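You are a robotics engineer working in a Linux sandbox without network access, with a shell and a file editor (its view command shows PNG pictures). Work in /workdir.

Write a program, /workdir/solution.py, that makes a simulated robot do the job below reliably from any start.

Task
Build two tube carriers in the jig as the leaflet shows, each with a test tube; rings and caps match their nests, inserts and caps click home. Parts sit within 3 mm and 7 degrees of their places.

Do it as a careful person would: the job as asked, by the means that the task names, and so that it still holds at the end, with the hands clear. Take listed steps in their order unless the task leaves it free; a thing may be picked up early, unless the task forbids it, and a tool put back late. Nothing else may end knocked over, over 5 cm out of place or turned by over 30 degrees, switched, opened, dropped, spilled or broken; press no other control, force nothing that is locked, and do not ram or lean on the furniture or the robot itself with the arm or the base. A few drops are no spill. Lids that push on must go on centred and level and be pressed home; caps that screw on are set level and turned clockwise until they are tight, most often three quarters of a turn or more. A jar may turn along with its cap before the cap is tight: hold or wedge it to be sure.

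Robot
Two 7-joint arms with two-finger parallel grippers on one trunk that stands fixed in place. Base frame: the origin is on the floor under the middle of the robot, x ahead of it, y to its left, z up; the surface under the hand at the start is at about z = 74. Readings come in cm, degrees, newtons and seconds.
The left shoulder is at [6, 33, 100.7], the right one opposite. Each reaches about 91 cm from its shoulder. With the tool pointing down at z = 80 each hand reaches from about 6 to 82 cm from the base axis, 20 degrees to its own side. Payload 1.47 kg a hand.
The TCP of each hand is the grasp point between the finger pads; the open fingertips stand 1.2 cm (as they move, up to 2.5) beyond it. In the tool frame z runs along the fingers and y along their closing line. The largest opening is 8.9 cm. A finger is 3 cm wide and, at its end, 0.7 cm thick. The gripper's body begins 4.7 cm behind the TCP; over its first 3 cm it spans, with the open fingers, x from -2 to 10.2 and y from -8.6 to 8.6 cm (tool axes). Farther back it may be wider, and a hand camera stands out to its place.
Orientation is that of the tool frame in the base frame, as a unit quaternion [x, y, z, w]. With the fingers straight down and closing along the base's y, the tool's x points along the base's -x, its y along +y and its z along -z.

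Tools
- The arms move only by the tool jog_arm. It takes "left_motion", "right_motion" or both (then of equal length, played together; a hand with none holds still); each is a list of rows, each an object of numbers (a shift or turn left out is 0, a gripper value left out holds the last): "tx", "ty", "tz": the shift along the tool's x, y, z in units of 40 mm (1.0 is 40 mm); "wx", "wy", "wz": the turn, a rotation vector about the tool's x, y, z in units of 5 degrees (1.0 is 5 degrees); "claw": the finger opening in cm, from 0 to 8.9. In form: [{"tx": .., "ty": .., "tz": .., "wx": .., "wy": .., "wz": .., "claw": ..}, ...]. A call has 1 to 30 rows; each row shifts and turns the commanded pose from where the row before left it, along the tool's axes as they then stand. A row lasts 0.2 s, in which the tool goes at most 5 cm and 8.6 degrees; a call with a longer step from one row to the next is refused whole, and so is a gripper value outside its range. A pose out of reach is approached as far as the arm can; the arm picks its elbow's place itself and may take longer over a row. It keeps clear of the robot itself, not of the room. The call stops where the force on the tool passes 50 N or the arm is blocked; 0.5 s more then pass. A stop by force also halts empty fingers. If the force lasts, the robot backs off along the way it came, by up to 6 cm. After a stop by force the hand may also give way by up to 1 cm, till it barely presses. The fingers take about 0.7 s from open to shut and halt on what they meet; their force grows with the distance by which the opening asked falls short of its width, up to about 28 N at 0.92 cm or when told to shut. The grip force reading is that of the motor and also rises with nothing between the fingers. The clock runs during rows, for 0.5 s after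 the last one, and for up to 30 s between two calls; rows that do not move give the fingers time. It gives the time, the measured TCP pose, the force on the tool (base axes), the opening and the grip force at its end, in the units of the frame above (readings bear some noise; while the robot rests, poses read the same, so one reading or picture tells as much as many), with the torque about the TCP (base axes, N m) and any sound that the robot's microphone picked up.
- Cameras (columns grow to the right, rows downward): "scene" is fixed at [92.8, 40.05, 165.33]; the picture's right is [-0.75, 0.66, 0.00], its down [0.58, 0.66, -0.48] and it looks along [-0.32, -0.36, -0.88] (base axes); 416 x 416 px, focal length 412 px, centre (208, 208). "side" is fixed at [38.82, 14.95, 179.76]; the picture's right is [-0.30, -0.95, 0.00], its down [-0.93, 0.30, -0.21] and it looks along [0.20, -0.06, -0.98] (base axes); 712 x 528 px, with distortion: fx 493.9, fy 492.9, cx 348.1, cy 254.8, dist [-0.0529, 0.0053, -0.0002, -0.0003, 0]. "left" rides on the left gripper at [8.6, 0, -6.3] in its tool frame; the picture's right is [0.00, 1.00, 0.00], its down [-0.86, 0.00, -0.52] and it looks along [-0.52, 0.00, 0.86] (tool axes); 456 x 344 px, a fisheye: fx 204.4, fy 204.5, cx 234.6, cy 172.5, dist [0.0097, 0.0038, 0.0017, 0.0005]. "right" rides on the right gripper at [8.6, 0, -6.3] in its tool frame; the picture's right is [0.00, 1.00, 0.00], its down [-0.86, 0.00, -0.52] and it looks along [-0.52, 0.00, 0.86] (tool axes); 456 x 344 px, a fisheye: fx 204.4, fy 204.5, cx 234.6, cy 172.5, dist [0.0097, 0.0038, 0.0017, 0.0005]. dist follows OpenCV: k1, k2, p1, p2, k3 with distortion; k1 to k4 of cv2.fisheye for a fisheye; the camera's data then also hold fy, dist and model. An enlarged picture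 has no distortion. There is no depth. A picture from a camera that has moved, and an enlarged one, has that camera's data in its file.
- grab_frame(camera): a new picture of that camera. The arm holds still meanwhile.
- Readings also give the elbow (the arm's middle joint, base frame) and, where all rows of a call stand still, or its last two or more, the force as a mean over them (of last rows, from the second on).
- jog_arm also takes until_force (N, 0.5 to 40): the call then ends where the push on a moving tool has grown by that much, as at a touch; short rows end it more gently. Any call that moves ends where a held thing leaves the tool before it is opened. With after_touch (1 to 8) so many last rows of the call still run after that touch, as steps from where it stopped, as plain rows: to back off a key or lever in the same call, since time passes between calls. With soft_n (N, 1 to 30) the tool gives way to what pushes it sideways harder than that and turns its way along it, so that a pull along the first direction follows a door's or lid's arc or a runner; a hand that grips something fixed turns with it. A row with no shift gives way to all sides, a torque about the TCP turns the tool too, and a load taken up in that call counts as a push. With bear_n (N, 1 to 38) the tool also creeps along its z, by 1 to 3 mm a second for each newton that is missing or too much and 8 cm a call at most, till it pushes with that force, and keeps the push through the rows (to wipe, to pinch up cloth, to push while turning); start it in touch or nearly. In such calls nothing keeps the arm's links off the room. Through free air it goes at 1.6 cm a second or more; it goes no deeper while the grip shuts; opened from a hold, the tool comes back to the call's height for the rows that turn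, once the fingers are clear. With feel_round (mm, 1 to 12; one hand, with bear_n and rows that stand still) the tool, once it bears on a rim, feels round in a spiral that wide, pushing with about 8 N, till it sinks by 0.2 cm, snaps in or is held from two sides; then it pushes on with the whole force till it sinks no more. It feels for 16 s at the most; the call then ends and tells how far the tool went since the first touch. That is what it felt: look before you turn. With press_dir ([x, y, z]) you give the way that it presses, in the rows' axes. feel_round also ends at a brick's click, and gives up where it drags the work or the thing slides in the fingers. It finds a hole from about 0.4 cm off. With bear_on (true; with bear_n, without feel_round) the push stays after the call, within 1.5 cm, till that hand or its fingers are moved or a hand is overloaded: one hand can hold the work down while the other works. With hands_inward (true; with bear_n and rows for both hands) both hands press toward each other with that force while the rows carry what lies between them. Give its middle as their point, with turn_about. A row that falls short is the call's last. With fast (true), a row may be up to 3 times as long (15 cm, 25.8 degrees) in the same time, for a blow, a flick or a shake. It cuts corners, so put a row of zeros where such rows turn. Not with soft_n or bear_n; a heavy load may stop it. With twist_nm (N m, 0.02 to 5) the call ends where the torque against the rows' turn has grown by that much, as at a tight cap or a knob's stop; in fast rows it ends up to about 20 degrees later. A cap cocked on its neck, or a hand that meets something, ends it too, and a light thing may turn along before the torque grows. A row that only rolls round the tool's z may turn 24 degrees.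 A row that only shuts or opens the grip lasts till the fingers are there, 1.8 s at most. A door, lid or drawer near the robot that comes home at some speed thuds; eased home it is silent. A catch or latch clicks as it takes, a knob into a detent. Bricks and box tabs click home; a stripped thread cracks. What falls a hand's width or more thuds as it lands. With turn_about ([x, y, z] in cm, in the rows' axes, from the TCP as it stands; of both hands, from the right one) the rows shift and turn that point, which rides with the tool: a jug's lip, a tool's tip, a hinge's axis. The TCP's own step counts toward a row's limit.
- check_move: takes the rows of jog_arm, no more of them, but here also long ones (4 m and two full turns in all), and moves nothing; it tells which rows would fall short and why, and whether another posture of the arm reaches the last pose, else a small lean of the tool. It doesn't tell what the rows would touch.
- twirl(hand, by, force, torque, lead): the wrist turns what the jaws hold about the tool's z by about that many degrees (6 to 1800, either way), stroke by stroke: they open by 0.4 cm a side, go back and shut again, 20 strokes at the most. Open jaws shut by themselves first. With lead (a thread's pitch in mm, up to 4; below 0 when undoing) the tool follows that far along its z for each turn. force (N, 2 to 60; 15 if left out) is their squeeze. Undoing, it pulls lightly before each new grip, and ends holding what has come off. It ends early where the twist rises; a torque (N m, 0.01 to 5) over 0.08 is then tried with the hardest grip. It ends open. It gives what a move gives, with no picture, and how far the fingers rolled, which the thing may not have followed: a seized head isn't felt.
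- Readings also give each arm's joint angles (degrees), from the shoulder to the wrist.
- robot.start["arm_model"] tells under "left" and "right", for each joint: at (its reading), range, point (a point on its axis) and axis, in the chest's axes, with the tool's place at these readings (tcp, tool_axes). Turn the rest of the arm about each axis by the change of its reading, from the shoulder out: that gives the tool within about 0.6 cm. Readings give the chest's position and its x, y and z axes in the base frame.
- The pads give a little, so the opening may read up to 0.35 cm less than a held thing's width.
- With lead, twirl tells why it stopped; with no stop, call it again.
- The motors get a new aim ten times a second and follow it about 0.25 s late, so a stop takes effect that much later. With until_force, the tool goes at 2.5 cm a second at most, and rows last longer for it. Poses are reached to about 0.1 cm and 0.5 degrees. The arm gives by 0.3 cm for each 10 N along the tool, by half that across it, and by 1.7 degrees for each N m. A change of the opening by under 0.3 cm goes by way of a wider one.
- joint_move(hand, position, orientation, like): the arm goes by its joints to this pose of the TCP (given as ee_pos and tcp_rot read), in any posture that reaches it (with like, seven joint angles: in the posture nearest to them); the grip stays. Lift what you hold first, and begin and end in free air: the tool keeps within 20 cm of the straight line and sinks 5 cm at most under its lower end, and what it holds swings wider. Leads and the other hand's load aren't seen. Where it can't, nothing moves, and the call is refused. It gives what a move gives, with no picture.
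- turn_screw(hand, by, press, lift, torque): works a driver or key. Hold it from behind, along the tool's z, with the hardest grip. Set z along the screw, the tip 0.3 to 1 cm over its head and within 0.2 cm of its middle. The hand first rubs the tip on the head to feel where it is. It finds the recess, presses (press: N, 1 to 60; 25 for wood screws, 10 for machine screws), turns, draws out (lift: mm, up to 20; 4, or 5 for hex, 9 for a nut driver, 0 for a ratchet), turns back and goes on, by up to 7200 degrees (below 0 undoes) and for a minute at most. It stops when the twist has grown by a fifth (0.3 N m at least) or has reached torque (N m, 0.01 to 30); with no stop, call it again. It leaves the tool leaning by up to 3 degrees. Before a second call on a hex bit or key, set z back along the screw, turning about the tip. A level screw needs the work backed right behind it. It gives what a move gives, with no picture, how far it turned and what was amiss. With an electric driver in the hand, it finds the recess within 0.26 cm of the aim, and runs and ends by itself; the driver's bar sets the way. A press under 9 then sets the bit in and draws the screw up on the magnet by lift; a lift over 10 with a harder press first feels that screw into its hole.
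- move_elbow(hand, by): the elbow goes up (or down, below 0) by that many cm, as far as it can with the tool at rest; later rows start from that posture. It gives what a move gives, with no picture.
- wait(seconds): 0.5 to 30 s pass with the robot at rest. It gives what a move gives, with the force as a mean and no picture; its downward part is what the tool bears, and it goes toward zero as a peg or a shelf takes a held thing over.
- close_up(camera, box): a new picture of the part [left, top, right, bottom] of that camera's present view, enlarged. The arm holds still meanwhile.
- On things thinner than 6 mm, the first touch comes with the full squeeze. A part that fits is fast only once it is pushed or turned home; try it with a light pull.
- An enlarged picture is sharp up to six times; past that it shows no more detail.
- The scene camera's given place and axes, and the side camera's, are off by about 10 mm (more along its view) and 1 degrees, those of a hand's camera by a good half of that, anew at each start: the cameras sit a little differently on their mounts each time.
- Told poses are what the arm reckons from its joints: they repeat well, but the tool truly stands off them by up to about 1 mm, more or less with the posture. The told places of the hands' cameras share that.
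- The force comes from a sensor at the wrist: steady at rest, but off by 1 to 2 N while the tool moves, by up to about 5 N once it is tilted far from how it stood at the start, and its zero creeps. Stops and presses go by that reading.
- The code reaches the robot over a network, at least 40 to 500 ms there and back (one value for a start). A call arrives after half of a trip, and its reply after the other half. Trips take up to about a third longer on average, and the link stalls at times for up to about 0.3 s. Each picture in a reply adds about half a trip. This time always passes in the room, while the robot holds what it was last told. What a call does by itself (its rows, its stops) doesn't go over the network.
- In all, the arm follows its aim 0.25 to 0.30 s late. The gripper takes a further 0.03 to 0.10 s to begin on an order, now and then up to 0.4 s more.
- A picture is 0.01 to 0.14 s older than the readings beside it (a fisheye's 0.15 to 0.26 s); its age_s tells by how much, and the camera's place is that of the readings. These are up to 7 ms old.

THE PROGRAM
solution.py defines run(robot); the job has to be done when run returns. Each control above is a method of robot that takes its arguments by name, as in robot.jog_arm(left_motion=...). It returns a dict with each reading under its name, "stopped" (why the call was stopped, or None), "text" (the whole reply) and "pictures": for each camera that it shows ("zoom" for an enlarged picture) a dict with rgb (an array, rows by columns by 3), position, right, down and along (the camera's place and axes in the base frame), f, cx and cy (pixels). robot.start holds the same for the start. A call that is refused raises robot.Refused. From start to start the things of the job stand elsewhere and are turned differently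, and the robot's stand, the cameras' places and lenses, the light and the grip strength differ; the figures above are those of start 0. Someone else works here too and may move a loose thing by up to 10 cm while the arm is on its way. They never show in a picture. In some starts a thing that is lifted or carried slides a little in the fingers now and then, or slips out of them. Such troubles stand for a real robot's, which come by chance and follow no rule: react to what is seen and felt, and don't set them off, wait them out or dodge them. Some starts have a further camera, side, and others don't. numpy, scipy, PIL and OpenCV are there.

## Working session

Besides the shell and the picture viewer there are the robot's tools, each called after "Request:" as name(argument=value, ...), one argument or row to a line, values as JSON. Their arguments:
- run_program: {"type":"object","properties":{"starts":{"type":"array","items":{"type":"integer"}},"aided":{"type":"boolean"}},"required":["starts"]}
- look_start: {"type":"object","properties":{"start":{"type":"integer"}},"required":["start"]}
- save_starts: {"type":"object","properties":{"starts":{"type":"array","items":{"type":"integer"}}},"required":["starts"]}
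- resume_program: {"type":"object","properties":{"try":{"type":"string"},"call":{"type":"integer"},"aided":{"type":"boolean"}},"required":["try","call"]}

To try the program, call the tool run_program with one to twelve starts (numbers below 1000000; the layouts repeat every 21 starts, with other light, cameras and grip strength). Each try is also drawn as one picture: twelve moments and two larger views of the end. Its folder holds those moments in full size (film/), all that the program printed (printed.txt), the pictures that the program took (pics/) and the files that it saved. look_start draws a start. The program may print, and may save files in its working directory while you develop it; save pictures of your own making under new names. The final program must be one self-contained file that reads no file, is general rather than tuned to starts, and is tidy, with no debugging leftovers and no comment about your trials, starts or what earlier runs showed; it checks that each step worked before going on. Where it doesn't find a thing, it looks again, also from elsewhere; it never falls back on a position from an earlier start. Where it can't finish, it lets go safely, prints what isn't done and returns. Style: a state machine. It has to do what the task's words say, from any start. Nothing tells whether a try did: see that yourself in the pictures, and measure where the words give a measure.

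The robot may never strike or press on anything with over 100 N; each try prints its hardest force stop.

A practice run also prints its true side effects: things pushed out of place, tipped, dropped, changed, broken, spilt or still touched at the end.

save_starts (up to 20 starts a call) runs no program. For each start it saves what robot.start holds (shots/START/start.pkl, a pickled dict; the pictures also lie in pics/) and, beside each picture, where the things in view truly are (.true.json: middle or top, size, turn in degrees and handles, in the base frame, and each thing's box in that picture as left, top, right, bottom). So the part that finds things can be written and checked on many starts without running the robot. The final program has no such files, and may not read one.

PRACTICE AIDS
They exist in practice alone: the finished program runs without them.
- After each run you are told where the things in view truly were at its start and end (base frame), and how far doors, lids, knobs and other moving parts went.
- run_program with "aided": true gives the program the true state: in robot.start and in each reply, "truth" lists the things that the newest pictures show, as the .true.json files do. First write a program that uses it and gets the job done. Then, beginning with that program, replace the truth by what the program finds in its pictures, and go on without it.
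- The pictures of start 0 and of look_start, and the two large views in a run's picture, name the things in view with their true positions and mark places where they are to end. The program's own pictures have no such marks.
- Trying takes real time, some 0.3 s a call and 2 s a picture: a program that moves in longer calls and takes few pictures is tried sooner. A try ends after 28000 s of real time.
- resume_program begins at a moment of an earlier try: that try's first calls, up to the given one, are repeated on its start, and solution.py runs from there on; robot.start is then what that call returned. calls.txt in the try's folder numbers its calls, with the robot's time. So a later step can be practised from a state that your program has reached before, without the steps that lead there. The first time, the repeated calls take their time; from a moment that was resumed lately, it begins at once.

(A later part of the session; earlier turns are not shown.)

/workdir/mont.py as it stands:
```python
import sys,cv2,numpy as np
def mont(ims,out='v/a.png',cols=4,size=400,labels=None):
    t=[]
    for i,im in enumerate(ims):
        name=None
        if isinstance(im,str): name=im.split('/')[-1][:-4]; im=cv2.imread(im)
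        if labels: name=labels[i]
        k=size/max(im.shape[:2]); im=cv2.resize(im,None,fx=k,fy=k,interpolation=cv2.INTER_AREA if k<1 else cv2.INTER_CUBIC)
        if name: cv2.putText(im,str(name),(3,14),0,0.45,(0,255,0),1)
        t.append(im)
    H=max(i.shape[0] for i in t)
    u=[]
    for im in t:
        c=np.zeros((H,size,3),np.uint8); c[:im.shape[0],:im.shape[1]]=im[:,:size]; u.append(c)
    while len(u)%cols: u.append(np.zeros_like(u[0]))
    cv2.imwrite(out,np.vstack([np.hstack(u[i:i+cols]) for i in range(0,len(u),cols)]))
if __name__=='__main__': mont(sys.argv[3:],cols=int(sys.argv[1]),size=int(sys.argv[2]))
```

```bash
cd /workdir && cat src/30_view.py src/40_hand.py
```

```text
# ---------------------------------------------------------------- pictures

COLOURS = {
    "table": lambda warm, green, light: (abs(warm) < 0.1) & (abs(green) < 0.08),
    "white": lambda warm, green, light: (abs(warm - 0.26) < 0.19) & (abs(green) < 0.14) & (light > -0.5),
    "steel": lambda warm, green, light: (abs(warm - 0.2) < 0.22) & (abs(green) < 0.14),
    "black": lambda warm, green, light: (abs(warm - 0.2) < 0.22) & (abs(green) < 0.14) & (light < -0.1),
    "red": lambda warm, green, light: (warm > 0.6) & (green < -0.2),
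    "yellow": lambda warm, green, light: (warm > 0.5) & (green > 0.03),
    "blue": lambda warm, green, light: warm < -0.16,
}


@dataclass
class Camera:
    """What has been learnt about a hand camera: its mount's error (shift, turn) and how it renders the table."""

    mount: np.ndarray = field(default_factory=lambda: np.zeros(6))
    table_colour: np.ndarray = None


class View:
    """One picture of a hand camera, with the camera's pose corrected by its mount's error."""

    def __init__(self, picture, camera, blockers=()):
        self.camera = camera
        self.rgb = np.asarray(picture["rgb"])
        self.size = np.array(self.rgb.shape[1::-1])
        self.told_eye = np.array(picture["position"], float)
        told = np.column_stack([picture["right"], picture["down"], picture["along"]])
        self.told_axes = Rotation.from_matrix(told).as_matrix()
        self.focal = np.array([picture["f"], picture.get("fy", picture["f"])], float)
        self.centre = np.array([picture["cx"], picture["cy"]], float) - 0.5
        self.bend = np.array(picture["dist"], float) if picture.get("model") == "fisheye" else None
        self.blockers = list(blockers)
        self.correct(camera.mount)
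        self.smooth = cv2.GaussianBlur(np.sqrt(self.rgb.astype(np.float32) + 8), (0, 0), 0.8)
        self._slopes = {}

    def correct(self, mount):
        self.eye = self.told_eye + self.told_axes @ mount[:3]
        self.axes = self.told_axes @ Rotation.from_rotvec(mount[3:]).as_matrix()

    def _bent(self, angle):
        return angle * (1 + sum(k * angle ** (2 * i + 2) for i, k in enumerate(self.bend)))

    def project(self, points):
        p = (points - self.eye) @ self.axes
        if self.bend is None:
            return self.centre + self.focal * p[..., :2] / np.maximum(p[..., 2:], 1e-3)
        off = np.maximum(np.linalg.norm(p[..., :2], axis=-1, keepdims=True), 1e-9)
        return self.centre + self.focal * p[..., :2] / off * self._bent(np.arctan2(off, p[..., 2:]))

    def rays(self, pixels):
        p = (np.asarray(pixels, float) - self.centre) / self.focal
        if self.bend is None:
            return unit(np.concatenate([p, np.ones_like(p[..., :1])], -1)) @ self.axes.T
        off = np.maximum(np.linalg.norm(p, axis=-1, keepdims=True), 1e-9)
        angle = off
        for _ in range(5):
            angle = angle * off / self._bent(angle)
        return np.concatenate([p / off * np.sin(angle), np.cos(angle)], -1) @ self.axes.T

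    def on_level(self, pixels, height):
        """Where the pixels' rays meet the horizontal plane at this height."""
        rays = self.rays(pixels)
        return self.eye + rays * (height - self.eye[2]) / np.minimum(rays[..., 2:], -1e-3)

    def pixel_size(self, point):
        """The length that one pixel covers at the point."""
        across = frame_about(unit(point - self.eye), self.axes[:, 0]).T[:2] * 0.1
        return 0.1 / np.linalg.norm(self.project(point + across) - self.project(point), axis=1).mean()

    def shows(self, points, blockers=(), margin=3):
        pixels = self.project(points)
        shown = ((pixels >= margin) & (pixels <= self.size - 1 - margin)).all(-1)
        for blocker in [*self.blockers, *blockers]:
            shown &= ~blocker.hides(points, self.eye)
        return shown

    def sample(self, image, pixels):
        pixels = np.asarray(pixels, np.float32)
        grid = pixels if pixels.ndim == 3 else pixels[None]
        values = cv2.remap(image, grid, None, cv2.INTER_LINEAR, borderMode=cv2.BORDER_REPLICATE)
        return values if pixels.ndim == 3 else values[0]

    def tints(self, pixels):
        """How much warmer, greener and lighter than the table the pixels are, as logarithms."""
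        ratio = np.log(self.sample(self.smooth, pixels) ** 2 / (self.camera.table_colour + 8))
        red, green, blue = np.moveaxis(ratio, -1, 0)
        return red - blue, green - (red + blue) / 2, (red + green + blue) / 3

    def coloured(self, pixels, colour):
        return COLOURS[colour](*self.tints(pixels))

    def slopes(self, shrink):
        """Edge directions as double-angle vectors of length 0 to 1, and the slope of the picture's grain."""
        if shrink not in self._slopes:
            image = self.smooth
            if shrink > 1:
                image = image[:len(image) // shrink * shrink, :image.shape[1] // shrink * shrink]
                image = cv2.resize(image, None, fx=1 / shrink, fy=1 / shrink, interpolation=cv2.INTER_AREA)
                image = cv2.GaussianBlur(image, (0, 0), 0.7)
            gx, gy = cv2.Scharr(image, -1, 1, 0) / 32, cv2.Scharr(image, -1, 0, 1) / 32
            xx, yy, xy = (gx * gx).sum(2), (gy * gy).sum(2), (gx * gy).sum(2)
            power = xx + yy + 1e-9
            grain = max(float(np.sqrt(np.percentile(power[power > 1e-6], 40))), 0.02)
            strength = np.sqrt(power) / (np.sqrt(power) + 4 * grain) / power
            self._slopes[shrink] = np.dstack([(xx - yy) * strength, 2 * xy * strength]), grain
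        return self._slopes[shrink]


@dataclass
class Fit:
    """A solid as fitted to a picture. `quality` is the share of its edges in view that the picture bears out."""

    solid: Solid
    quality: float
    in_view: float
    information: np.ndarray


def outline(view, solid, blockers=(), pitch=4.0):
    """The solid's edge points that the view shows, their normals in the picture, their weights and their share."""
    points, tangents, weights = solid.edges(view.eye, pitch * view.pixel_size(solid.middle))
    shown = view.shows(points, blockers)
    share = weights[shown].sum() / max(weights.sum(), 1e-9)
    points, tangents, weights = points[shown], tangents[shown], weights[shown]
    along = view.project(points + 0.01 * tangents) - view.project(points)
    length = np.linalg.norm(along, axis=1)
    weights = weights * np.minimum(length / 0.01 * view.pixel_size(solid.middle), 1)
    normals = unit(along[:, ::-1] * [1, -1])
    alike = (normals @ normals.T) ** 8 @ weights
    return points, normals, weights * (alike.mean() / (alike + 1e-9)) ** 0.8 if len(points) else weights, share


def slide(view, solid, reach, blockers=(), peaks=1, cell=0.03):
    """Slides the solid's outline over the picture by up to `reach` and returns (score, solid) at the best matches."""
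    pixel = view.pixel_size(solid.middle)
    shrink = int(np.clip(cell / pixel + 0.5, 1, 100 * cell))
    points, normals, weights, _ = outline(view, solid, blockers, 2.5 * shrink)
    if len(points) < 8:
        return []
    slopes, _ = view.slopes(shrink)
    span = int(reach / pixel / shrink) + 1
    padded = cv2.copyMakeBorder(slopes, *[span + 1] * 4, cv2.BORDER_CONSTANT)
    cells = np.round((view.project(points) + 0.5) / shrink - 0.5).astype(int)
    corner = cells.min(0)
    pattern = np.zeros((*(cells.max(0) - corner + 1)[::-1], 2), np.float32)
    double = np.column_stack([normals[:, 0] ** 2 - normals[:, 1] ** 2, 2 * normals.prod(1)])
    np.add.at(pattern, tuple((cells - corner).T[::-1]), double * weights[:, None] / weights.sum())
    (x, y), (rows, columns) = corner + 1, pattern.shape[:2]
    scores = cv2.matchTemplate(padded[y:y + rows + 2 * span, x:x + columns + 2 * span], pattern, cv2.TM_CCORR)
    found = []
    for _ in range(peaks):
        _, score, _, best = cv2.minMaxLoc(scores)
        cv2.circle(scores, best, 3, -1.0, -1)
        pixels = view.project(solid.middle) + (np.array(best) - span) * shrink
        found.append((score, solid.moved(view.on_level(pixels, solid.middle[2]) - solid.middle)))
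    return found


def nearest_edges(view, pixels, normals, width):
    """For each pixel, how far along its normal the best edge lies, and how sure that is (0 to 1)."""
    span = int(2.2 * width) + 2
    steps = np.arange(-span, span + 1)
    lines = pixels[:, None] + steps[None, :, None] * normals[:, None]
    along = normals[:, None, ::-1] * [1.2, -1.2]
    colours = sum(view.sample(view.smooth, lines + side * along) for side in (-1, 0, 1)) / 3
    slope = np.linalg.norm(colours[:, 2:] - colours[:, :-2], axis=2) / 2
    left, middle, right = slope[:, :-2], slope[:, 1:-1], slope[:, 2:]
    offsets = steps[2:-2] + np.clip(0.5 * (right - left) / np.maximum(2 * middle - left - right, 1e-6), -0.5, 0.5)
    grain = view.slopes(1)[1]
    sure = np.where((middle >= left) & (middle > right), middle ** 2 / (middle ** 2 + (2.2 * grain) ** 2), 0)
    best = (sure * np.sqrt(middle) * np.exp(-0.5 * (offsets / width) ** 2)).argmax(1)[:, None]
    return np.take_along_axis(offsets, best, 1)[:, 0], np.take_along_axis(sure, best, 1)[:, 0]


def refine(view, solid, spread, blockers=(), axes=np.eye(3), expected=None, widths=(3, 2.2, 1.6, 1.2, 1.0, 1.0)):
    """Fits the solid to the edges near its outline.

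    `spread` tells how far it may be from `expected`: three shifts along and three turns about `axes`.
    """
    expected = expected or solid
    prior = 1 / (np.array(spread, float) * ([1] * 3 + [np.pi / 180] * 3) + 1e-6) ** 2
    pixel = view.pixel_size(solid.middle)
    pitch, slack = float(np.clip(0.05 / pixel, 1.5, 4)), max(0.022 / pixel, 1.0)
    for turn, width in enumerate(slack * np.array(widths)):
        if turn % 3 == 0:
            points, normals, weights, share = outline(view, solid, blockers, pitch)
            if len(points) < 8:
                return Fit(solid, 0.0, 0.0, np.eye(3))
        pixels = view.project(points)
        offsets, sure = nearest_edges(view, pixels, normals, width)
        pull = np.column_stack([((view.project(points + 0.01 * e) - pixels) * normals).sum(1) / 0.01 for e in np.eye(3)])
        rates = np.hstack([pull @ axes, np.cross(points - solid.middle, pull) @ axes])
        strayed = np.concatenate([(solid.middle - expected.middle) @ axes, np.cross(expected.axis, solid.axis) @ axes])
        step = np.zeros(6)
        for _ in range(3):
            trust = weights * sure / (1 + ((offsets - rates @ step) / (0.7 * width)) ** 2) ** 2
            trust = trust * min(1.0, 40 / max(trust.sum(), 1e-9))
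            information = rates.T @ (rates * trust[:, None])
            step = np.linalg.solve(information + np.diag(prior), rates.T @ (trust * offsets) - prior * strayed)
        rotation, middle = Rotation.from_rotvec(axes @ step[3:]), solid.middle
        points = middle + axes @ step[:3] + rotation.apply(points - middle)
        solid = Solid(solid.shape, middle + axes @ step[:3] + rotation.apply(solid.base - middle), rotation.apply(solid.axis))
    borne = sure * np.exp(-0.5 * ((offsets - rates @ step) / (0.9 * slack)) ** 2)
    return Fit(solid, float(weights @ borne / weights.sum()), float(share), axes @ information[:3, :3] @ axes.T)


# ---------------------------------------------------------------- hands

PAD = 1.5            # half the width of a finger
RELEASE = 1.0        # how much wider than a part the fingers open to let it go


def tip_depth(opening):
    """How far the fingertips stand beyond the TCP at this opening."""
    return float(np.interp(opening, [0, 2, 3, 4, 5, 7, 8.9], [2.5, 2.55, 2.53, 2.45, 2.33, 1.9, 1.25]))


def finger_boxes(opening):
    tip, half = tip_depth(opening), opening / 2
    knuckle = 5.3 + 0.4 * opening
    one_side = [([-PAD, half, tip - 4.2], [PAD, half + 0.7, tip]),
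                ([-PAD, half, -4.7], [PAD, half + 1.5, tip - 1.0]),
                ([-1.3, half, -8.5], [1.3, (half + knuckle) / 2 + 0.9, tip - 4.6]),
                ([-1.3, half, -8.5], [1.3, knuckle, tip - 5.6])]
    mirrored = [([a[0], -b[1], a[2]], [b[0], -a[1], b[2]]) for a, b in one_side]
    return np.array(one_side + mirrored)


def hand_boxes(opening):
    """Boxes round the fingers, the gripper's body, the camera with its boom and the wrist, in the tool's frame."""
    rest = [([-2.9, -5.3, -10], [2.9, 5.3, -4.4]), ([-6.1, -2.1, -12], [0, 2.1, -7.9]),
            ([7.4, -1.5, -10], [11.0, 1.5, -6.2]), ([2, -0.7, -13], [8, 0.7, -8.2]), ([-5, -5.3, -30], [5, 5.3, -10])]
    return np.concatenate([finger_boxes(opening), np.array(rest, float)])


def tool_axes(heading, tilt):
    """The tool's axes with a level closing line. The camera looks along `heading`; a tilt below 0 raises it."""
    ahead, angle = level(heading), np.radians(tilt)
    z = np.sin(angle) * ahead - np.cos(angle) * UP
    x = -np.cos(angle) * ahead - np.sin(angle) * UP
    return np.column_stack([x, np.cross(z, x), z])


@dataclass
class Pose:
    """A pose of the tool."""

    point: np.ndarray
    heading: float
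    tilt: float

    @property
    def axes(self):
        return tool_axes(self.heading, self.tilt)

    def moved(self, shift):
        return Pose(self.point + shift, self.heading, self.tilt)


def into_tool(solid, point, axes):
    return Solid(solid.shape, (solid.base - point) @ axes, solid.axis @ axes)


def out_of_tool(solid, point, axes):
    return Solid(solid.shape, point + axes @ solid.base, axes @ solid.axis)


class Link:
    """The connection to the robot, its newest readings and the sounds that it has heard."""

    def __init__(self, robot):
        self.robot, self.readings, self.sounds = robot, robot.start, []

    def note(self, readings):
        self.readings = readings
        self.sounds += re.findall(r"\w+", str(readings.get("heard") or ""))

    def play(self, motions, **limits):
        """Plays the rows of one hand or of both. Tells whether they ran through without a stop."""
        count = max(map(len, motions.values()))
        for first in range(0, count, 30):
            rows = {f"{side}_motion": (rows + [{}] * count)[first:min(first + 30, count)] for side, rows in motions.items()}
            self.note(self.robot.jog_arm(**rows, **limits))
            if self.readings["stopped"]:
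                return False
        return True


class Arm:
    """The kinematics of an arm."""

    def __init__(self, model, chest):
        self.zero, self.hinges = np.array(model["at"]), unit(model["axis"])
        self.pivots, self.tcp = np.array(model["point"]) + chest, np.array(model["tcp"]) + chest
        self.tool = np.array(model["tool_axes"]).T

    def forward(self, joints):
        """The TCP, the tool's axes, and the joints' pivots and axes at these angles."""
        turn, shift, pivots, hinges = np.eye(3), np.zeros(3), [], []
        steps = Rotation.from_rotvec(self.hinges * np.radians(joints - self.zero)[:, None]).as_matrix()
        for pivot, hinge, step in zip(self.pivots, self.hinges, steps):
            pivots.append(turn @ pivot + shift)
            hinges.append(turn @ hinge)
            turn, shift = turn @ step, shift + turn @ (pivot - step @ pivot)
        return turn @ self.tcp + shift, turn @ self.tool, np.array(pivots), np.array(hinges)

    def follow(self, joints, poses, free=np.ones(7)):
        """The joint angles at each pose when the free joints move as little as they can, as the robot has them do."""
        joints, course = np.array(joints, float), []
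        for pose in poses:
            for _ in range(8):
                point, axes, pivots, hinges = self.forward(joints)
                error = np.concatenate([pose.point - point, 30 * Rotation.from_matrix(pose.axes @ axes.T).as_rotvec()])
                if np.linalg.norm(error) < 0.05:
                    break
                rates = np.vstack([np.cross(hinges, point - pivots).T, 30 * hinges.T]) * free
                step = rates.T @ np.linalg.solve(rates @ rates.T + 0.5 * np.eye(6), error)
                joints = joints + np.degrees(step) * min(1.0, 3 / np.linalg.norm(error))
            course.append(joints)
        return np.array(course)


class Hand:
    """One arm with its gripper and camera."""

    MAX_TWIST = 145

    def __init__(self, link, side):
        self.link, self.side = link, side
        self.sign = 1 if side == "left" else -1
        start = link.robot.start
        self.arm = arm = Arm(start["arm_model"][side], np.array(start["chest position"]))
        self.shoulder, elbow, wrist = arm.pivots[1::2]
        self.span = np.linalg.norm(elbow - self.shoulder) + np.linalg.norm(wrist - elbow)
        self.wrist_back = (arm.tcp - wrist) @ arm.tool[:, 2]
        self.wrist_aside = np.linalg.norm(np.cross(arm.tcp - wrist, arm.tool[:, 2]))
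        self.roll_sign = -np.sign(arm.hinges[6] @ arm.tool[:, 2])
        spot = np.array([44.0, 46.0 * self.sign, TABLE + 26])
        self.rest = Pose(spot, self.bearing(spot) + 180, 0)
        self.camera = Camera()
        self.lens = View(start["pictures"][side], self.camera)
        self.lens_mount = ((self.lens.told_eye - self.point) @ self.axes, self.axes.T @ self.lens.told_axes)

    def read(self, name):
        return self.link.readings[f"{self.side}_{name}"]

    @property
    def point(self):
        return np.array(self.read("ee_pos"), float)

    @property
    def axes(self):
        return Rotation.from_quat(self.read("tcp_rot")).as_matrix()

    @property
    def opening(self):
        return float(self.read("width"))

    @property
    def joints(self):
        return np.array(self.read("joint angles"), float)

    @property
    def pose(self):
        x, y, z = self.axes.T
        return Pose(self.point, heading_of(y) - 90, np.degrees(np.arctan2(-x[2], -z[2])))

    def bearing(self, point):
        return heading_of(point - self.shoulder)

    def twist(self, pose):
        """About the angle of the wrist's last joint in this pose: 0 with the camera on the far side."""
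        return wrap(pose.heading - self.bearing(pose.point) - 180)

    def slack(self, pose):
        """How much farther the arm could stretch in this pose."""
        z = pose.axes[:, 2]
        to_wrist = pose.point - self.wrist_back * z - self.shoulder
        along = to_wrist @ z
        return self.span - np.hypot(along, np.linalg.norm(to_wrist - along * z) - self.wrist_aside)

    def reaches(self, pose, spare=1.0):
        outward = (pose.point - self.wrist_back * pose.axes[:, 2] - self.shoulder) @ level(self.bearing(pose.point))
        return self.slack(pose) > spare and abs(self.twist(pose)) < self.MAX_TWIST and outward > 18

    def is_at(self, pose):
        return np.linalg.norm(self.point - pose.point) < 0.5 and np.trace(self.axes.T @ pose.axes) > 2.998

    def strain(self, joints, poses):
        """How near to their ends the joints that roll come on the way through the poses: their largest angle."""
        way = [pose for start, goal in zip(poses, poses[1:]) for pose in self.route(start, goal)[::-2][::-1]]
        return (abs(self.arm.follow(joints, way))[:, ::2] - [0, 0, 0, 20]).max()

    def posture(self, pose, roll):
        """The joint angles for the pose with the upper arm rolled by this much."""
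        guess = [-self.sign * self.bearing(pose.point) - roll, 0, roll, 110, 0, 60, self.roll_sign * self.twist(pose)]
        return self.arm.follow(guess, [pose] * 10, free=np.arange(7) != 2)[-1]

    def take_posture(self, pose, joints):
        with suppress(self.link.robot.Refused):
            self.link.note(self.link.robot.joint_move(hand=self.side, position=pose.point.tolist(), like=joints.tolist(),
                                                      orientation=Rotation.from_matrix(pose.axes).as_quat().tolist()))

    def route(self, start, goal):
        """Poses on the way to the goal, with the wrist turning within its range and the arm within its reach."""
        twist, joint = self.twist(start), self.roll_sign * self.joints[6]
        if abs(twist) > self.MAX_TWIST + 2:
            twist = joint + wrap(twist - joint)
        first = twist + self.bearing(start.point) + 180
        last = self.twist(goal) + self.bearing(goal.point) + 180
        rows = max(np.linalg.norm(goal.point - start.point) / 4.2, np.hypot(last - first, goal.tilt - start.tilt) / 7.8)
        poses = []
        for share in ramp(rows):
            pose = Pose(start.point + share * (goal.point - start.point), first + share * (last - first),
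                        start.tilt + share * (goal.tilt - start.tilt))
            poses.append(self.drawn_in(pose, start, goal))
        return poses

    def drawn_in(self, pose, start, goal):
        """The pose, nearer to the shoulder if the arm would be more stretched there than it need be on its way."""
        short = min(self.slack(start), self.slack(goal), 1.0) - self.slack(pose)
        return pose.moved(-1.1 * max(short, 0) * level(self.bearing(pose.point)))

    def rows(self, poses, opening=None):
        """The rows of jog_arm that lead from the present pose through these poses."""
        point, axes, rows = self.point, self.axes, []
        for pose in poses:
            turn = Rotation.from_matrix(axes.T @ pose.axes).as_rotvec()
            shift = pose.point - point
            count = int(max(np.linalg.norm(shift) / 4.9, np.degrees(np.linalg.norm(turn)) / 8.5)) + 1
            for _ in range(count):
                rows.append(row(shift / count @ axes, turn / count))
                axes = axes @ Rotation.from_rotvec(turn / count).as_matrix()
            point = pose.point
        if opening is not None:
            rows[-1 if opening > self.opening else len(rows) // 2]["claw"] = float(np.clip(opening, 0, 8.9))
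        return rows

    def play(self, rows, **limits):
        return self.link.play({self.side: rows}, **limits)

    def shift(self, *ways, step=2.0, **limits):
        """Moves straight along each of the ways in turn, without turning. Tells whether it got through."""
        shares = [np.diff(ramp(np.linalg.norm(way) / step), prepend=0) for way in ways]
        return self.play([row(share * way @ self.axes) for way, some in zip(ways, shares) for share in some], **limits)

    def grip(self, opening):
        self.play([{"claw": float(np.clip(opening, 0, 8.9))}])

    def fingers(self):
        margin = np.array([0.1, 0.03, 0.1])
        return [Block(self.point, self.axes, low - margin, high + margin) for low, high in finger_boxes(self.opening + 0.1)]

    def look(self, points=None):
        """A new picture: the camera's whole view, or the part of it round the points, enlarged."""
        if points is None:
            picture = self.link.robot.grab_frame(camera=self.side)["pictures"][self.side]
        else:
            self.lens.told_eye = self.point + self.axes @ self.lens_mount[0]
            self.lens.told_axes = self.axes @ self.lens_mount[1]
            self.lens.correct(self.camera.mount)
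            pixels = np.clip(self.lens.project(np.asarray(points)), 0, self.lens.size - 1)
            half = np.maximum((pixels.max(0) - pixels.min(0)) / 2, 36)
            middle = np.clip((pixels.max(0) + pixels.min(0)) / 2, half, self.lens.size - half)
            box = [int(v) for v in np.concatenate([middle - half, middle + half])]
            picture = self.link.robot.close_up(camera=self.side, box=box)["pictures"]["zoom"]
        return View(picture, self.camera, self.fingers())


def row(shift, turn=np.zeros(3)):
    """A row of jog_arm for a shift (cm) and a turn (radians) in the tool's frame."""
    return dict(zip(("tx", "ty", "tz", "wx", "wy", "wz"), map(float, [*shift / 4, *np.degrees(turn) / 5])))


def ramp(rows):
    """Shares of the way, row by row, for a move of `rows` rows at full speed that starts and ends gently."""
    count = int(np.ceil(rows))
    speeds = np.ones(1) if rows < 0.35 else np.array([0.45, *[1.0] * max(count - 1, 0), 0.55])
    return np.cumsum(speeds) / speeds.sum()


def straight(start, goal, step):
    """Poses along a straight line, about `step` apart."""
    turn = wrap(goal.heading - start.heading)
    return [Pose(start.point + share * (goal.point - start.point), start.heading + share * turn,
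                 start.tilt + share * (goal.tilt - start.tilt))
            for share in ramp(np.linalg.norm(goal.point - start.point) / step)]
```

```bash
cd /workdir && python3 lg.py runs/019_start4 | cut -c1-190 | tail -70
```

```text
== runs/019_start4
CHOOSE>INSPECT t440 white tube yellow right w1.3 cost 0.0 at [65.9,-7.1,74.0] tw 0 tilt 0 op 1.5 put tw -0 tilt -0 
INSPECT>GRASP t446 o031 q0.65 v1.0 d[-0.09,0.19,0.0] a0.0 
  STRESS ('tube', 4) tumble
     {} rel [-5.77,2.13,10.14] F [0.2,0.9,-0.5] w 1.92  {'heard': 'thud'}
CARRY>LOOK_ROUND t462  
LOOK_ROUND>SEARCH t467  
  IDENT o032 tube at [61.7,1.0,75.0] -> q0.69 [59.0,-3.5,76.3] [0.93,0.38,0.0] TRUE [60.6,-2.8,76.2] tilt 89 yaw -69.0
SEARCH>CHOOSE t501 cpu72 j3 22 missing {} holders 2 
CHOOSE>INSPECT t501 white tube yellow right w1.3 cost 25.0 at [55.6,-4.9,76.3] ax [0.9,0.4,0.0] tw -7 tilt 8 op 1.5 put tw 9 tilt 8 nest False 
  IDENT o033 tube at [59.0,-3.5,76.3] -> q0.55 [61.9,-0.6,79.3] [0.36,-0.93,0.01] TRUE [60.6,-2.8,76.2] tilt 89 yaw -69.0
INSPECT>GRASP t522 cpu14 j3 19 o034 q0.62 v1.0 d[0.02,-0.04,-0.01] a0.5 
CARRY>SET_DOWN t545  
     {'until_force': 3} err [-15.9,0.69,-1.56] F [0.2,1.1,0.4] w 1.12 TOUCH10 
SET_DOWN>CHOOSE t550  
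CHOOSE>INSPECT t614 blue cap blue right w1.7 cost 1.6 at [81.8,-29.8,74.0] tw 0 tilt -16 op 1.5 put tw -0 tilt -16 
INSPECT>GRASP t622 o042 q0.89 v1.0 d[0.02,0.41,-0.01] a0.0 
  STRESS ('cap', 2) tumble
CARRY>CHECK t640  
CHECK>LOOK_ROUND t640 o043 q0.00 v0.0 d[0.0,0.0,0.0] a0.0 
LOOK_ROUND>SEARCH t646  
  IDENT o044 cap at [66.5,-5.9,74.8] -> q0.95 [66.5,-6.0,74.8] [0.94,0.34,-0.01] TRUE [66.6,-6.0,74.8] tilt 90 yaw -71.0
SEARCH>CHOOSE t656 cpu14 j3 -9 missing {} holders 2 
CHOOSE>INSPECT t701 blue cap blue right w1.7 cost 19.9 at [65.8,-6.3,74.9] ax [0.9,0.3,-0.0] tw -4 tilt 0 op 1.5 put tw 0 tilt -57 nest False 
INSPECT>GRASP t705 o049 q0.94 v1.0 d[0.0,0.02,-0.0] a0.2 
CARRY>SET_DOWN t716  
     {'until_force': 3} err [-24.26,-0.94,0.29] F [0.1,1.7,-0.3] w 1.68 TOUCH11 
SET_DOWN>CHOOSE t722  
CHOOSE>INSPECT t722 blue cap blue left w1.7 cost 0.0 at [44.1,-6.1,74.0] tw 0 tilt 0 op 1.5 put tw 0 tilt -0 
INSPECT>GRASP t732 o050 q0.90 v1.0 d[0.16,0.63,-0.02] a0.0 
ALIGN>CARRY t742 o051 q0.87 v1.0 d[0.01,-0.01,0.08] a0.3 | q0.21 v0.7 d[0.01,-0.02,-0.0] a0.2 
CARRY>SET_DOWN t746  
     {'until_force': 3} err [0.52,0.41,-0.06] F [-0.1,0.2,0.3] w 1.68 TOUCH11 
SET_DOWN>CHOOSE t751  
CHOOSE>REVIEW t751  
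REVIEW>SEARCH t758 o052 q0.85 v0.6 d[-0.07,0.0,0.01] a0.3 | q0.72 v0.6 d[0.03,-0.09,0.02] a1.0 | q0.00 v0.0 d[0.0,0.0,0.0] a0.0 | q0.87 v1.0 d[-0.03,-0.07,-0.04] a0.3 | q0.23 v0.9 d[0.05,-0.
  IDENT o053 tube at [57.7,-7.0,76.7] -> q0.53 [56.9,-6.5,80.0] [0.5,-0.31,0.81] TRUE [57.7,-6.9,81.5] tilt 180 yaw -90.0
  IDENT o054 tube at [57.6,1.0,76.7] -> q0.55 [59.4,0.1,84.6] [0.11,-0.07,0.99] TRUE [57.7,1.1,81.5] tilt 0 yaw 39.0
  IDENT o055 tube at [54.5,-8.7,76.3] -> q0.48 [57.5,-6.9,81.7] [-0.37,-0.21,-0.91] TRUE [57.7,-6.9,81.5] tilt 180 yaw -90.0
  IDENT o056 tube at [59.2,4.1,76.3] -> q0.45 [59.0,3.0,80.7] [0.55,0.31,0.77] TRUE [57.7,1.1,81.5] tilt 0 yaw 39.0
SEARCH>CHOOSE t850 cpu115 j3 9 missing {} holders 2 
CHOOSE>INSPECT t850 white tube blue left w1.3 cost 0.3 at [59.0,0.3,80.9] ax [0.1,-0.1,1.0] tw -0 tilt 8 op 1.5 put tw 0 tilt 1 
  IDENT o057 tube at [59.4,0.1,84.6] -> q0.60 [62.6,0.7,83.7] [-0.31,0.39,-0.87] TRUE [57.7,1.1,81.5] tilt 0 yaw 39.0
INSPECT>CHOOSE t871 cpu13 j3 12 o058 q0.35 v1.0 d[-0.17,-0.1,0.22] a1.1 
CHOOSE>INSPECT t871 white tube blue right w1.3 cost 23.9 at [63.7,-0.8,87.0] ax [-0.3,0.4,-0.9] tw -79 tilt 32 op 1.5 put tw 0 tilt -63 nest False 
  IDENT o059 tube at [62.6,0.7,83.7] -> q0.47 [61.7,0.3,80.4] [0.08,0.64,-0.77] TRUE [57.7,1.1,81.5] tilt 0 yaw 39.0
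INSPECT>LOOK_ROUND t894 o060 q0.18 v1.0 d[0.76,-0.75,0.25] a0.5 
LOOK_ROUND>SEARCH t909  
  IDENT o061 tube at [62.6,0.7,75.0] -> q0.45 [61.1,4.6,76.4] [0.01,-1.0,-0.03] TRUE [57.7,1.1,81.5] tilt 0 yaw 39.0
  IDENT o062 tube at [60.8,2.5,76.3] -> q0.43 [63.1,4.1,85.2] [-0.24,-0.43,-0.87] TRUE [57.7,1.1,81.5] tilt 0 yaw 39.0
  IDENT o063 tube at [57.6,1.0,76.7] -> q0.49 [59.2,0.1,84.6] [0.11,-0.07,0.99] TRUE [57.7,1.1,81.5] tilt 0 yaw 39.0
  IDENT o064 tube at [61.4,-5.5,79.5] -> q0.38 [59.3,-6.5,79.4] [0.0,0.0,1.0] TRUE [57.7,-6.9,81.5] tilt 180 yaw -90.0
SEARCH>CHOOSE t988 cpu105 j3 -30 missing {} holders 2 
CHOOSE>INSPECT t988 white tube blue left w1.3 cost 0.3 at [58.8,0.4,80.9] ax [0.1,-0.1,1.0] tw -0 tilt 8 op 1.5 put tw 0 tilt 0 
  IDENT o065 tube at [59.2,0.1,84.6] -> q0.49 [61.5,2.2,80.4] [-0.46,0.36,-0.81] TRUE [57.7,1.1,81.5] tilt 0 yaw 39.0
INSPECT>LOOK_ROUND t1010 cpu16 j3 13 o066 q0.34 v1.0 d[-0.19,-0.11,-0.0] a0.2 
LOOK_ROUND>SEARCH t1033  
  IDENT o067 tube at [54.7,-3.9,76.3] -> q0.58 [58.0,-7.1,82.2] [-0.35,0.2,-0.92] TRUE [57.7,-6.9,81.5] tilt 180 yaw -90.0
SEARCH>CHOOSE t1066 cpu65 j3 19 missing {} holders 2 
CHOOSE>INSPECT t1066 white tube blue right w1.3 cost 24.6 at [59.3,-7.9,85.6] ax [-0.3,0.2,-0.9] tw -59 tilt 32 op 1.5 put tw -0 tilt -57 nest False 
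  IDENT o068 tube at [58.0,-7.1,82.2] -> q0.26 [57.0,-2.3,78.3] [0.53,-0.71,0.45] TRUE [57.7,1.1,81.5] tilt 0 yaw 39.0
INSPECT>LOOK_ROUND t1085 o069 q0.10 v0.7 d[-0.16,-0.03,-0.13] a1.1 
LOOK_ROUND>SEARCH t1099  
  IDENT o070 tube at [58.0,-7.1,76.7] -> q0.62 [58.0,-7.2,82.3] [-0.49,0.37,-0.79] TRUE [57.7,-6.9,81.5] tilt 180 yaw -90.0
SEARCH>FINISH t1134 cpu65 j3 -48 missing {} holders 2 DEV time cap
FINISH>DONE t1150  DEV time cap

feel 0 postures 2 | FINISH>DONE t1150 cpu0 j3 -60  DEV time cap
```

```bash
cd /workdir && python3 lg.py runs/019_start16 | cut -c1-190 | head -60
```

```text
== runs/019_start16
CHOOSE>INSPECT t205 cpu12 j3 18 steel ballast ring yellow left w2.5 cost 1.9 at [66.5,-2.4,74.0] tw -20 tilt 0 op 1.5 put tw -0 tilt -0 
INSPECT>GRASP t221 o009 q0.72 v1.0 d[-0.02,-0.12,0.0] a0.0 
     {} rel [-1.28,-5.1,2.15] F [1.0,-1.8,-1.8] w 0.0 the held thing left the tool; the commanded pose is now the measured one 
CARRY>LOOK_ROUND t230  
LOOK_ROUND>SEARCH t235  
  IDENT o010 ballast ring at [65.7,-2.7,75.2] -> q0.33 [66.3,-3.6,76.1] [-0.88,-0.41,0.24] TRUE [65.7,-2.6,75.3] tilt 90 yaw 110.0
  IDENT o011 ballast ring at [56.8,-3.8,76.7] -> q0.26 [57.7,-1.6,79.5] [-0.09,-0.41,0.91] TRUE [65.7,-2.6,75.3] tilt 90 yaw 110.0
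  IDENT o012 ballast ring at [56.7,0.1,76.7] -> q0.46 [61.2,1.0,77.0] [0.54,0.83,0.16] TRUE [65.7,-2.6,75.3] tilt 90 yaw 110.0
  IDENT o013 ballast ring at [52.3,-6.6,76.7] -> q0.34 [52.9,-3.7,77.7] [-0.93,-0.07,0.37] TRUE [65.7,-2.6,75.3] tilt 90 yaw 110.0
SEARCH>CHOOSE t295 cpu62 j3 24 missing {} holders 2 
CHOOSE>INSPECT t295 steel ballast ring yellow left w2.5 cost 15.2 at [61.0,0.6,76.9] ax [0.5,0.8,0.2] tw 86 tilt 24 op 1.5 put tw 0 tilt -25 nest False 
  IDENT o014 ballast ring at [61.2,1.0,77.0] -> q0.50 [57.2,-0.1,76.3] [0.14,0.14,0.98] TRUE [65.7,-2.6,75.3] tilt 90 yaw 110.0
INSPECT>LOOK_ROUND t310 o015 q0.30 v1.0 d[-0.71,-0.23,-0.04] a2.2 
LOOK_ROUND>SEARCH t323  
  IDENT o016 ballast ring at [61.2,1.0,76.7] -> q0.57 [62.0,-0.1,77.6] [-0.76,0.5,0.42] TRUE [65.7,-2.6,75.3] tilt 90 yaw 110.0
SEARCH>CHOOSE t356 cpu41 j3 21 missing {} holders 2 
CHOOSE>INSPECT t356 cpu14 j3 21 steel ballast ring yellow left w2.5 cost 12.6 at [62.3,-0.3,77.5] ax [-0.8,0.5,0.4] tw -3 tilt -16 op 1.5 put tw 0 tilt 17 nest False 
  IDENT o017 ballast ring at [62.0,-0.1,77.6] -> q0.34 [58.6,0.2,77.0] [-0.74,0.46,0.49] TRUE [65.7,-2.6,75.3] tilt 90 yaw 110.0
INSPECT>LOOK_ROUND t380 o018 q0.09 v1.0 d[0.75,1.18,-0.31] a0.4 
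LOOK_ROUND>SEARCH t390  
  IDENT o019 ballast ring at [56.9,4.2,76.9] -> q0.47 [56.0,3.8,77.0] [-0.73,0.47,0.5] TRUE [65.7,-2.6,75.3] tilt 90 yaw 110.0
  IDENT o020 ballast ring at [61.3,0.3,76.9] -> q0.44 [60.9,-1.2,80.6] [0.5,0.76,0.42] TRUE [65.7,-2.6,75.3] tilt 90 yaw 110.0
  IDENT o021 ballast ring at [72.3,-0.2,75.2] -> q0.42 [72.4,-0.7,76.3] [0.0,1.0,0.08] TRUE [65.7,-2.6,75.3] tilt 90 yaw 110.0
  IDENT o022 ballast ring at [59.0,2.8,75.2] -> q0.47 [58.6,3.2,78.3] [-0.55,-0.84,0.05] TRUE [65.7,-2.6,75.3] tilt 90 yaw 110.0
SEARCH>CHOOSE t455 cpu65 j3 21 missing {} holders 2 
CHOOSE>INSPECT t455 steel ballast ring yellow right w2.5 cost 12.8 at [58.8,3.6,78.3] ax [-0.5,-0.8,0.0] tw 22 tilt 0 op 1.5 put tw 0 tilt -61 nest False 
  IDENT o023 ballast ring at [58.6,3.2,78.3] -> q0.38 [58.7,3.1,80.4] [0.02,-0.11,0.99] TRUE [65.7,-2.6,75.3] tilt 90 yaw 110.0
INSPECT>LOOK_ROUND t472 cpu11 j3 35 o024 q0.25 v1.0 d[1.47,0.38,0.02] a5.1 
LOOK_ROUND>SEARCH t488  
  IDENT o025 ballast ring at [56.7,0.1,76.7] -> q0.43 [61.1,1.2,77.0] [0.54,0.83,0.16] TRUE [65.7,-2.6,75.3] tilt 90 yaw 110.0
  IDENT o026 ballast ring at [56.5,4.4,75.2] -> q0.57 [58.8,3.1,80.1] [-0.54,-0.84,0.05] TRUE [65.7,-2.6,75.3] tilt 90 yaw 110.0
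SEARCH>CHOOSE t531 cpu44 j3 24 missing {} holders 2 
CHOOSE>INSPECT t531 steel ballast ring yellow right w2.5 cost 12.7 at [59.0,3.5,80.0] ax [-0.5,-0.8,0.0] tw 23 tilt 0 op 1.5 put tw 0 tilt -61 nest False 
  IDENT o027 ballast ring at [58.8,3.1,80.1] -> q0.44 [58.9,3.5,81.3] [-0.08,-0.11,0.99] TRUE [65.7,-2.6,75.3] tilt 90 yaw 110.0
INSPECT>LOOK_ROUND t543 o028 q0.30 v1.0 d[0.52,-0.12,0.26] a2.6 
LOOK_ROUND>SEARCH t558  
  IDENT o029 ballast ring at [58.8,3.1,75.0] -> q0.52 [58.3,3.2,78.2] [-0.54,-0.84,0.04] TRUE [65.7,-2.6,75.3] tilt 90 yaw 110.0
  IDENT o030 ballast ring at [52.2,-1.3,76.9] -> q0.37 [54.5,-3.6,82.0] [-0.03,-0.15,0.99] TRUE [65.7,-2.6,75.3] tilt 90 yaw 110.0
  IDENT o031 ballast ring at [65.6,-2.2,75.2] -> q0.40 [65.5,-2.6,75.3] [-0.91,-0.4,0.13] TRUE [65.7,-2.6,75.3] tilt 90 yaw 110.0
  IDENT o032 ballast ring at [52.3,-6.6,76.7] -> q0.23 [53.7,-7.8,79.8] [0.56,-0.71,0.42] TRUE [65.7,-2.6,75.3] tilt 90 yaw 110.0
SEARCH>CHOOSE t623 cpu59 j3 27 missing {} holders 2 
CHOOSE>INSPECT t623 steel ballast ring yellow right w2.5 cost 12.9 at [58.5,3.6,78.2] ax [-0.5,-0.8,0.0] tw 22 tilt 0 op 1.5 put tw 0 tilt -61 nest False 
  IDENT o033 ballast ring at [58.3,3.2,78.2] -> q0.39 [58.6,3.2,80.3] [0.03,-0.1,0.99] TRUE [65.7,-2.6,75.3] tilt 90 yaw 110.0
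INSPECT>LOOK_ROUND t635 cpu10 j3 38 o034 q0.24 v1.0 d[1.68,-0.11,-0.22] a6.7 
LOOK_ROUND>SEARCH t651  
  IDENT o035 ballast ring at [56.7,0.1,76.7] -> q0.19 [56.8,0.9,78.7] [-0.44,0.29,0.85] TRUE [65.7,-2.6,75.3] tilt 90 yaw 110.0
  IDENT o036 ballast ring at [56.4,4.5,75.2] -> q0.27 [55.9,1.8,78.5] [0.47,-0.24,0.85] TRUE [65.7,-2.6,75.3] tilt 90 yaw 110.0
  IDENT o037 ballast ring at [52.1,-1.4,76.9] -> q0.28 [55.3,0.2,79.5] [-0.83,0.45,0.33] TRUE [65.7,-2.6,75.3] tilt 90 yaw 110.0
  IDENT o038 ballast ring at [71.5,-0.2,75.2] -> q0.32 [72.7,0.3,75.7] [-0.26,0.96,0.14] TRUE [65.7,-2.6,75.3] tilt 90 yaw 110.0
SEARCH>SURVEY t707 cpu54 j3 21 missing {('ballast ring', 'steel'): 1} holders 2 
SURVEY>SEARCH t731  
  IDENT o039 ballast ring at [49.0,23.1,74.8] -> q0.39 [50.6,26.6,76.6] [0.78,-0.49,0.39] TRUE [49.6,27.3,74.8] tilt 0 yaw 80.0
  IDENT o040 ballast ring at [48.9,10.1,74.8] -> q0.26 [49.4,10.4,75.6] [1.0,-0.04,0.03] TRUE [49.6,27.3,74.8] tilt 0 yaw 80.0
SEARCH>SURVEY t759 cpu27 j3 13 missing {('ballast ring', 'steel'): 1} holders 2 
SURVEY>SEARCH t783  
  IDENT o041 ballast ring at [50.5,-3.3,76.9] -> q0.25 [53.8,-5.1,80.3] [0.83,0.36,0.42] TRUE [65.7,-2.6,75.3] tilt 90 yaw 110.0
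  IDENT o042 ballast ring at [65.3,-36.0,75.6] -> q0.36 [62.8,-33.6,75.7] [-0.67,-0.67,0.33] TRUE [65.7,-2.6,75.3] tilt 90 yaw 110.0
  IDENT o043 ballast ring at [62.4,-36.0,75.6] -> q0.30 [65.6,-35.2,75.7] [0.03,1.0,0.05] TRUE [65.7,-2.6,75.3] tilt 90 yaw 110.0
  IDENT o044 ballast ring at [58.1,-36.0,75.6] -> q0.44 [61.8,-32.1,75.1] [-0.21,0.1,0.97] TRUE [65.7,-2.6,75.3] tilt 90 yaw 110.0
```

```bash
cd /workdir && python3 lg.py runs/019_start10 | cut -c1-190 | head -60
```

```text
== runs/019_start10
CHOOSE>INSPECT t139 white foot blue left w1.2 cost 1.7 at [63.9,33.6,74.0] tw 0 tilt -8 op 1.5 put tw -0 tilt -8 
INSPECT>GRASP t145 o004 q0.64 v1.0 d[0.19,-0.13,0.04] a0.0 
ALIGN>SEAT t155 o005 q0.52 v0.7 d[-0.06,0.02,0.04] a0.7 | q0.75 v1.0 d[0.04,0.07,-0.01] a0.0 
  STRESS ('foot', 13) seat
CHECK>LOOK_ROUND t166 o006 q0.36 v0.8 d[-0.23,0.15,0.25] a1.9 
LOOK_ROUND>SEARCH t176  
  IDENT o007 foot at [62.8,-12.0,76.7] -> q0.71 [61.9,-11.4,76.9] [0.15,-0.14,0.98] TRUE [62.0,-11.3,77.0] tilt 11 yaw 40.0
SEARCH>CHOOSE t209 cpu115 j3 29 missing {} holders 2 
CHOOSE>INSPECT t228 white foot blue right w1.2 cost 2.1 at [61.8,-11.3,76.1] ax [0.2,-0.1,1.0] tw -60 tilt 8 op 1.5 put tw 0 tilt -4 
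INSPECT>GRASP t234 o009 q0.78 v1.0 d[0.12,-0.13,-0.0] a0.9 
ALIGN>CARRY t243 o010 q0.45 v0.7 d[-0.13,0.13,0.07] a2.1 
CARRY>SET_DOWN t248  
     {'until_force': 3} err [-18.3,1.38,-2.11] F [0.0,-0.1,-0.2] w 1.16 TOUCH11 
SET_DOWN>CHOOSE t253  
CHOOSE>INSPECT t275 steel ballast ring yellow left w2.5 cost 0.9 at [49.1,15.4,74.0] tw 20 tilt 0 op 1.5 put tw -0 tilt -0 
INSPECT>GRASP t291 o014 q0.79 v1.0 d[-0.07,-0.02,0.03] a0.0 
ALIGN>SEAT t299 o015 q0.71 v0.9 d[-0.0,0.04,-0.02] a0.1 | q0.72 v0.8 d[-0.04,0.03,0.03] a0.1 
  STRESS ('ballast ring', 12) seat
CHECK>LOOK_ROUND t307 o016 q0.29 v0.7 d[-0.3,-0.55,-0.12] a0.9 
LOOK_ROUND>SEARCH t313  
  IDENT o017 ballast ring at [62.7,-4.0,76.7] -> q0.40 [65.4,-1.2,77.0] [-0.0,0.91,0.42] TRUE [60.6,-2.8,76.6] tilt 36 yaw -11.0
  IDENT o018 ballast ring at [62.8,-12.0,76.7] -> q0.21 [62.9,-9.6,77.9] [0.13,-0.98,0.14] TRUE [60.6,-2.8,76.6] tilt 36 yaw -11.0
  IDENT o019 ballast ring at [65.8,-8.5,76.9] -> q0.33 [66.1,-10.4,81.8] [0.93,0.33,0.18] TRUE [60.6,-2.8,76.6] tilt 36 yaw -11.0
  IDENT o020 ballast ring at [65.8,-6.3,76.9] -> q0.31 [66.0,-9.8,81.7] [0.04,-0.19,0.98] TRUE [60.6,-2.8,76.6] tilt 36 yaw -11.0
SEARCH>SURVEY t383 cpu74 j3 28 missing {('ballast ring', 'steel'): 1} holders 2 
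SURVEY>SEARCH t412  
  IDENT o021 ballast ring at [54.0,18.2,74.8] -> q0.35 [55.1,18.0,75.5] [-0.65,-0.15,0.75] TRUE [60.6,-2.8,76.6] tilt 36 yaw -11.0
  IDENT o022 ballast ring at [70.7,23.5,74.8] -> q0.57 [71.6,21.7,81.5] [0.0,0.0,1.0] TRUE [60.6,-2.8,76.6] tilt 36 yaw -11.0
SEARCH>CHOOSE t437 cpu28 j3 7 missing {} holders 2 
CHOOSE>INSPECT t457 steel ballast ring yellow left w2.5 cost 0.9 at [71.6,21.7,81.1] tw 0 tilt 0 op 1.5 put tw 0 tilt -0 
  IDENT o024 ballast ring at [71.6,21.7,81.5] -> q0.34 [68.8,22.0,78.0] [0.47,-0.24,0.85] TRUE [60.6,-2.8,76.6] tilt 36 yaw -11.0
INSPECT>GRASP t471 o025 q0.56 v1.0 d[-0.02,0.39,0.14] a2.2 
GRASP>CHOOSE t487  
CHOOSE>INSPECT t535 steel ballast ring blue left w2.5 cost 2.1 at [71.5,21.3,81.2] tw 40 tilt 0 op 1.5 put tw 0 tilt -2 
  IDENT o029 ballast ring at [71.6,21.3,81.6] -> q0.56 [71.1,22.6,81.6] [0.0,0.0,1.0] TRUE [59.7,-2.3,76.3] tilt 13 yaw -13.0
INSPECT>CHOOSE t545 o030 q0.26 v1.0 d[-0.5,-1.13,-0.01] a1.1 
CHOOSE>INSPECT t545 steel ballast ring blue left w2.5 cost 1.8 at [71.1,22.6,81.2] tw -40 tilt -8 op 1.5 put tw 0 tilt -8 
  IDENT o031 ballast ring at [71.1,22.6,81.6] -> q0.35 [70.5,20.5,81.5] [-0.23,0.01,0.97] TRUE [59.7,-2.3,76.3] tilt 13 yaw -13.0
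INSPECT>LOOK_ROUND t559 cpu11 j3 22 o032 q0.19 v1.0 d[-0.07,-0.96,0.04] a1.1 
LOOK_ROUND>SEARCH t576  
  IDENT o033 ballast ring at [71.1,22.6,75.4] -> q0.55 [71.7,21.5,81.6] [0.0,0.0,1.0] TRUE [59.7,-2.3,76.3] tilt 13 yaw -13.0
  IDENT o034 ballast ring at [71.9,8.6,75.6] -> q0.32 [70.9,4.9,75.6] [0.01,-1.0,0.03] TRUE [62.8,-4.0,77.0] tilt 0 yaw 133.0
  IDENT o035 ballast ring at [55.7,23.9,75.6] -> q0.37 [55.6,21.1,77.3] [-0.88,0.0,0.48] TRUE [59.7,-2.3,76.3] tilt 13 yaw -13.0
SEARCH>CHOOSE t615 cpu39 j3 17 missing {} holders 2 
CHOOSE>INSPECT t615 steel ballast ring blue left w2.5 cost 1.7 at [71.7,21.5,81.2] tw 0 tilt -8 op 1.5 put tw 0 tilt -8 
  IDENT o036 ballast ring at [71.7,21.5,81.6] -> q0.55 [71.4,21.3,82.0] [0.0,0.0,1.0] TRUE [59.7,-2.3,76.3] tilt 13 yaw -13.0
INSPECT>GRASP t625 cpu10 j3 14 o037 q0.55 v1.0 d[0.3,0.26,0.34] a2.3 
GRASP>CHOOSE t642  
CHOOSE>INSPECT t642 steel ballast ring blue left w2.5 cost 1.8 at [71.4,21.3,81.6] tw 40 tilt -8 op 1.5 put tw 0 tilt -8 
  IDENT o038 ballast ring at [71.4,21.3,82.0] -> q0.46 [70.4,22.3,81.1] [0.88,0.34,0.33] TRUE [59.7,-2.3,76.3] tilt 13 yaw -13.0
INSPECT>LOOK_ROUND t645 o039 q0.32 v1.0 d[-0.89,-1.08,0.28] a5.3 
LOOK_ROUND>SEARCH t660  
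  IDENT o040 ballast ring at [71.4,6.4,75.6] -> q0.38 [72.2,4.9,75.6] [-0.77,0.08,0.63] TRUE [62.8,-4.0,77.0] tilt 0 yaw 133.0
  IDENT o041 ballast ring at [71.4,21.3,75.4] -> q0.58 [70.2,19.2,81.5] [0.0,0.0,1.0] TRUE [59.7,-2.3,76.3] tilt 13 yaw -13.0
SEARCH>CHOOSE t692 cpu36 j3 27 missing {} holders 2 
CHOOSE>INSPECT t692 steel ballast ring blue left w2.5 cost 1.7 at [70.2,19.2,81.1] tw 0 tilt -8 op 1.5 put tw 0 tilt -8 
  IDENT o042 ballast ring at [70.2,19.2,81.5] -> q0.51 [71.0,20.6,82.0] [0.0,0.0,1.0] TRUE [59.7,-2.3,76.3] tilt 13 yaw -13.0
INSPECT>LOOK_ROUND t706 cpu11 j3 18 o043 q0.23 v1.0 d[-0.28,-1.09,-0.05] a1.8 
LOOK_ROUND>SEARCH t722  
```

```bash
cd /workdir && python3 mont.py 3 480 runs/019_start16/o010_*.jpg runs/019_start16/o031_*.jpg runs/019_start16/o016_*.jpg runs/019_start10/o017_*.jpg runs/019_start10/o022_*.jpg runs/019_start16/o009_*.jpg
```

```text
(no output)
```

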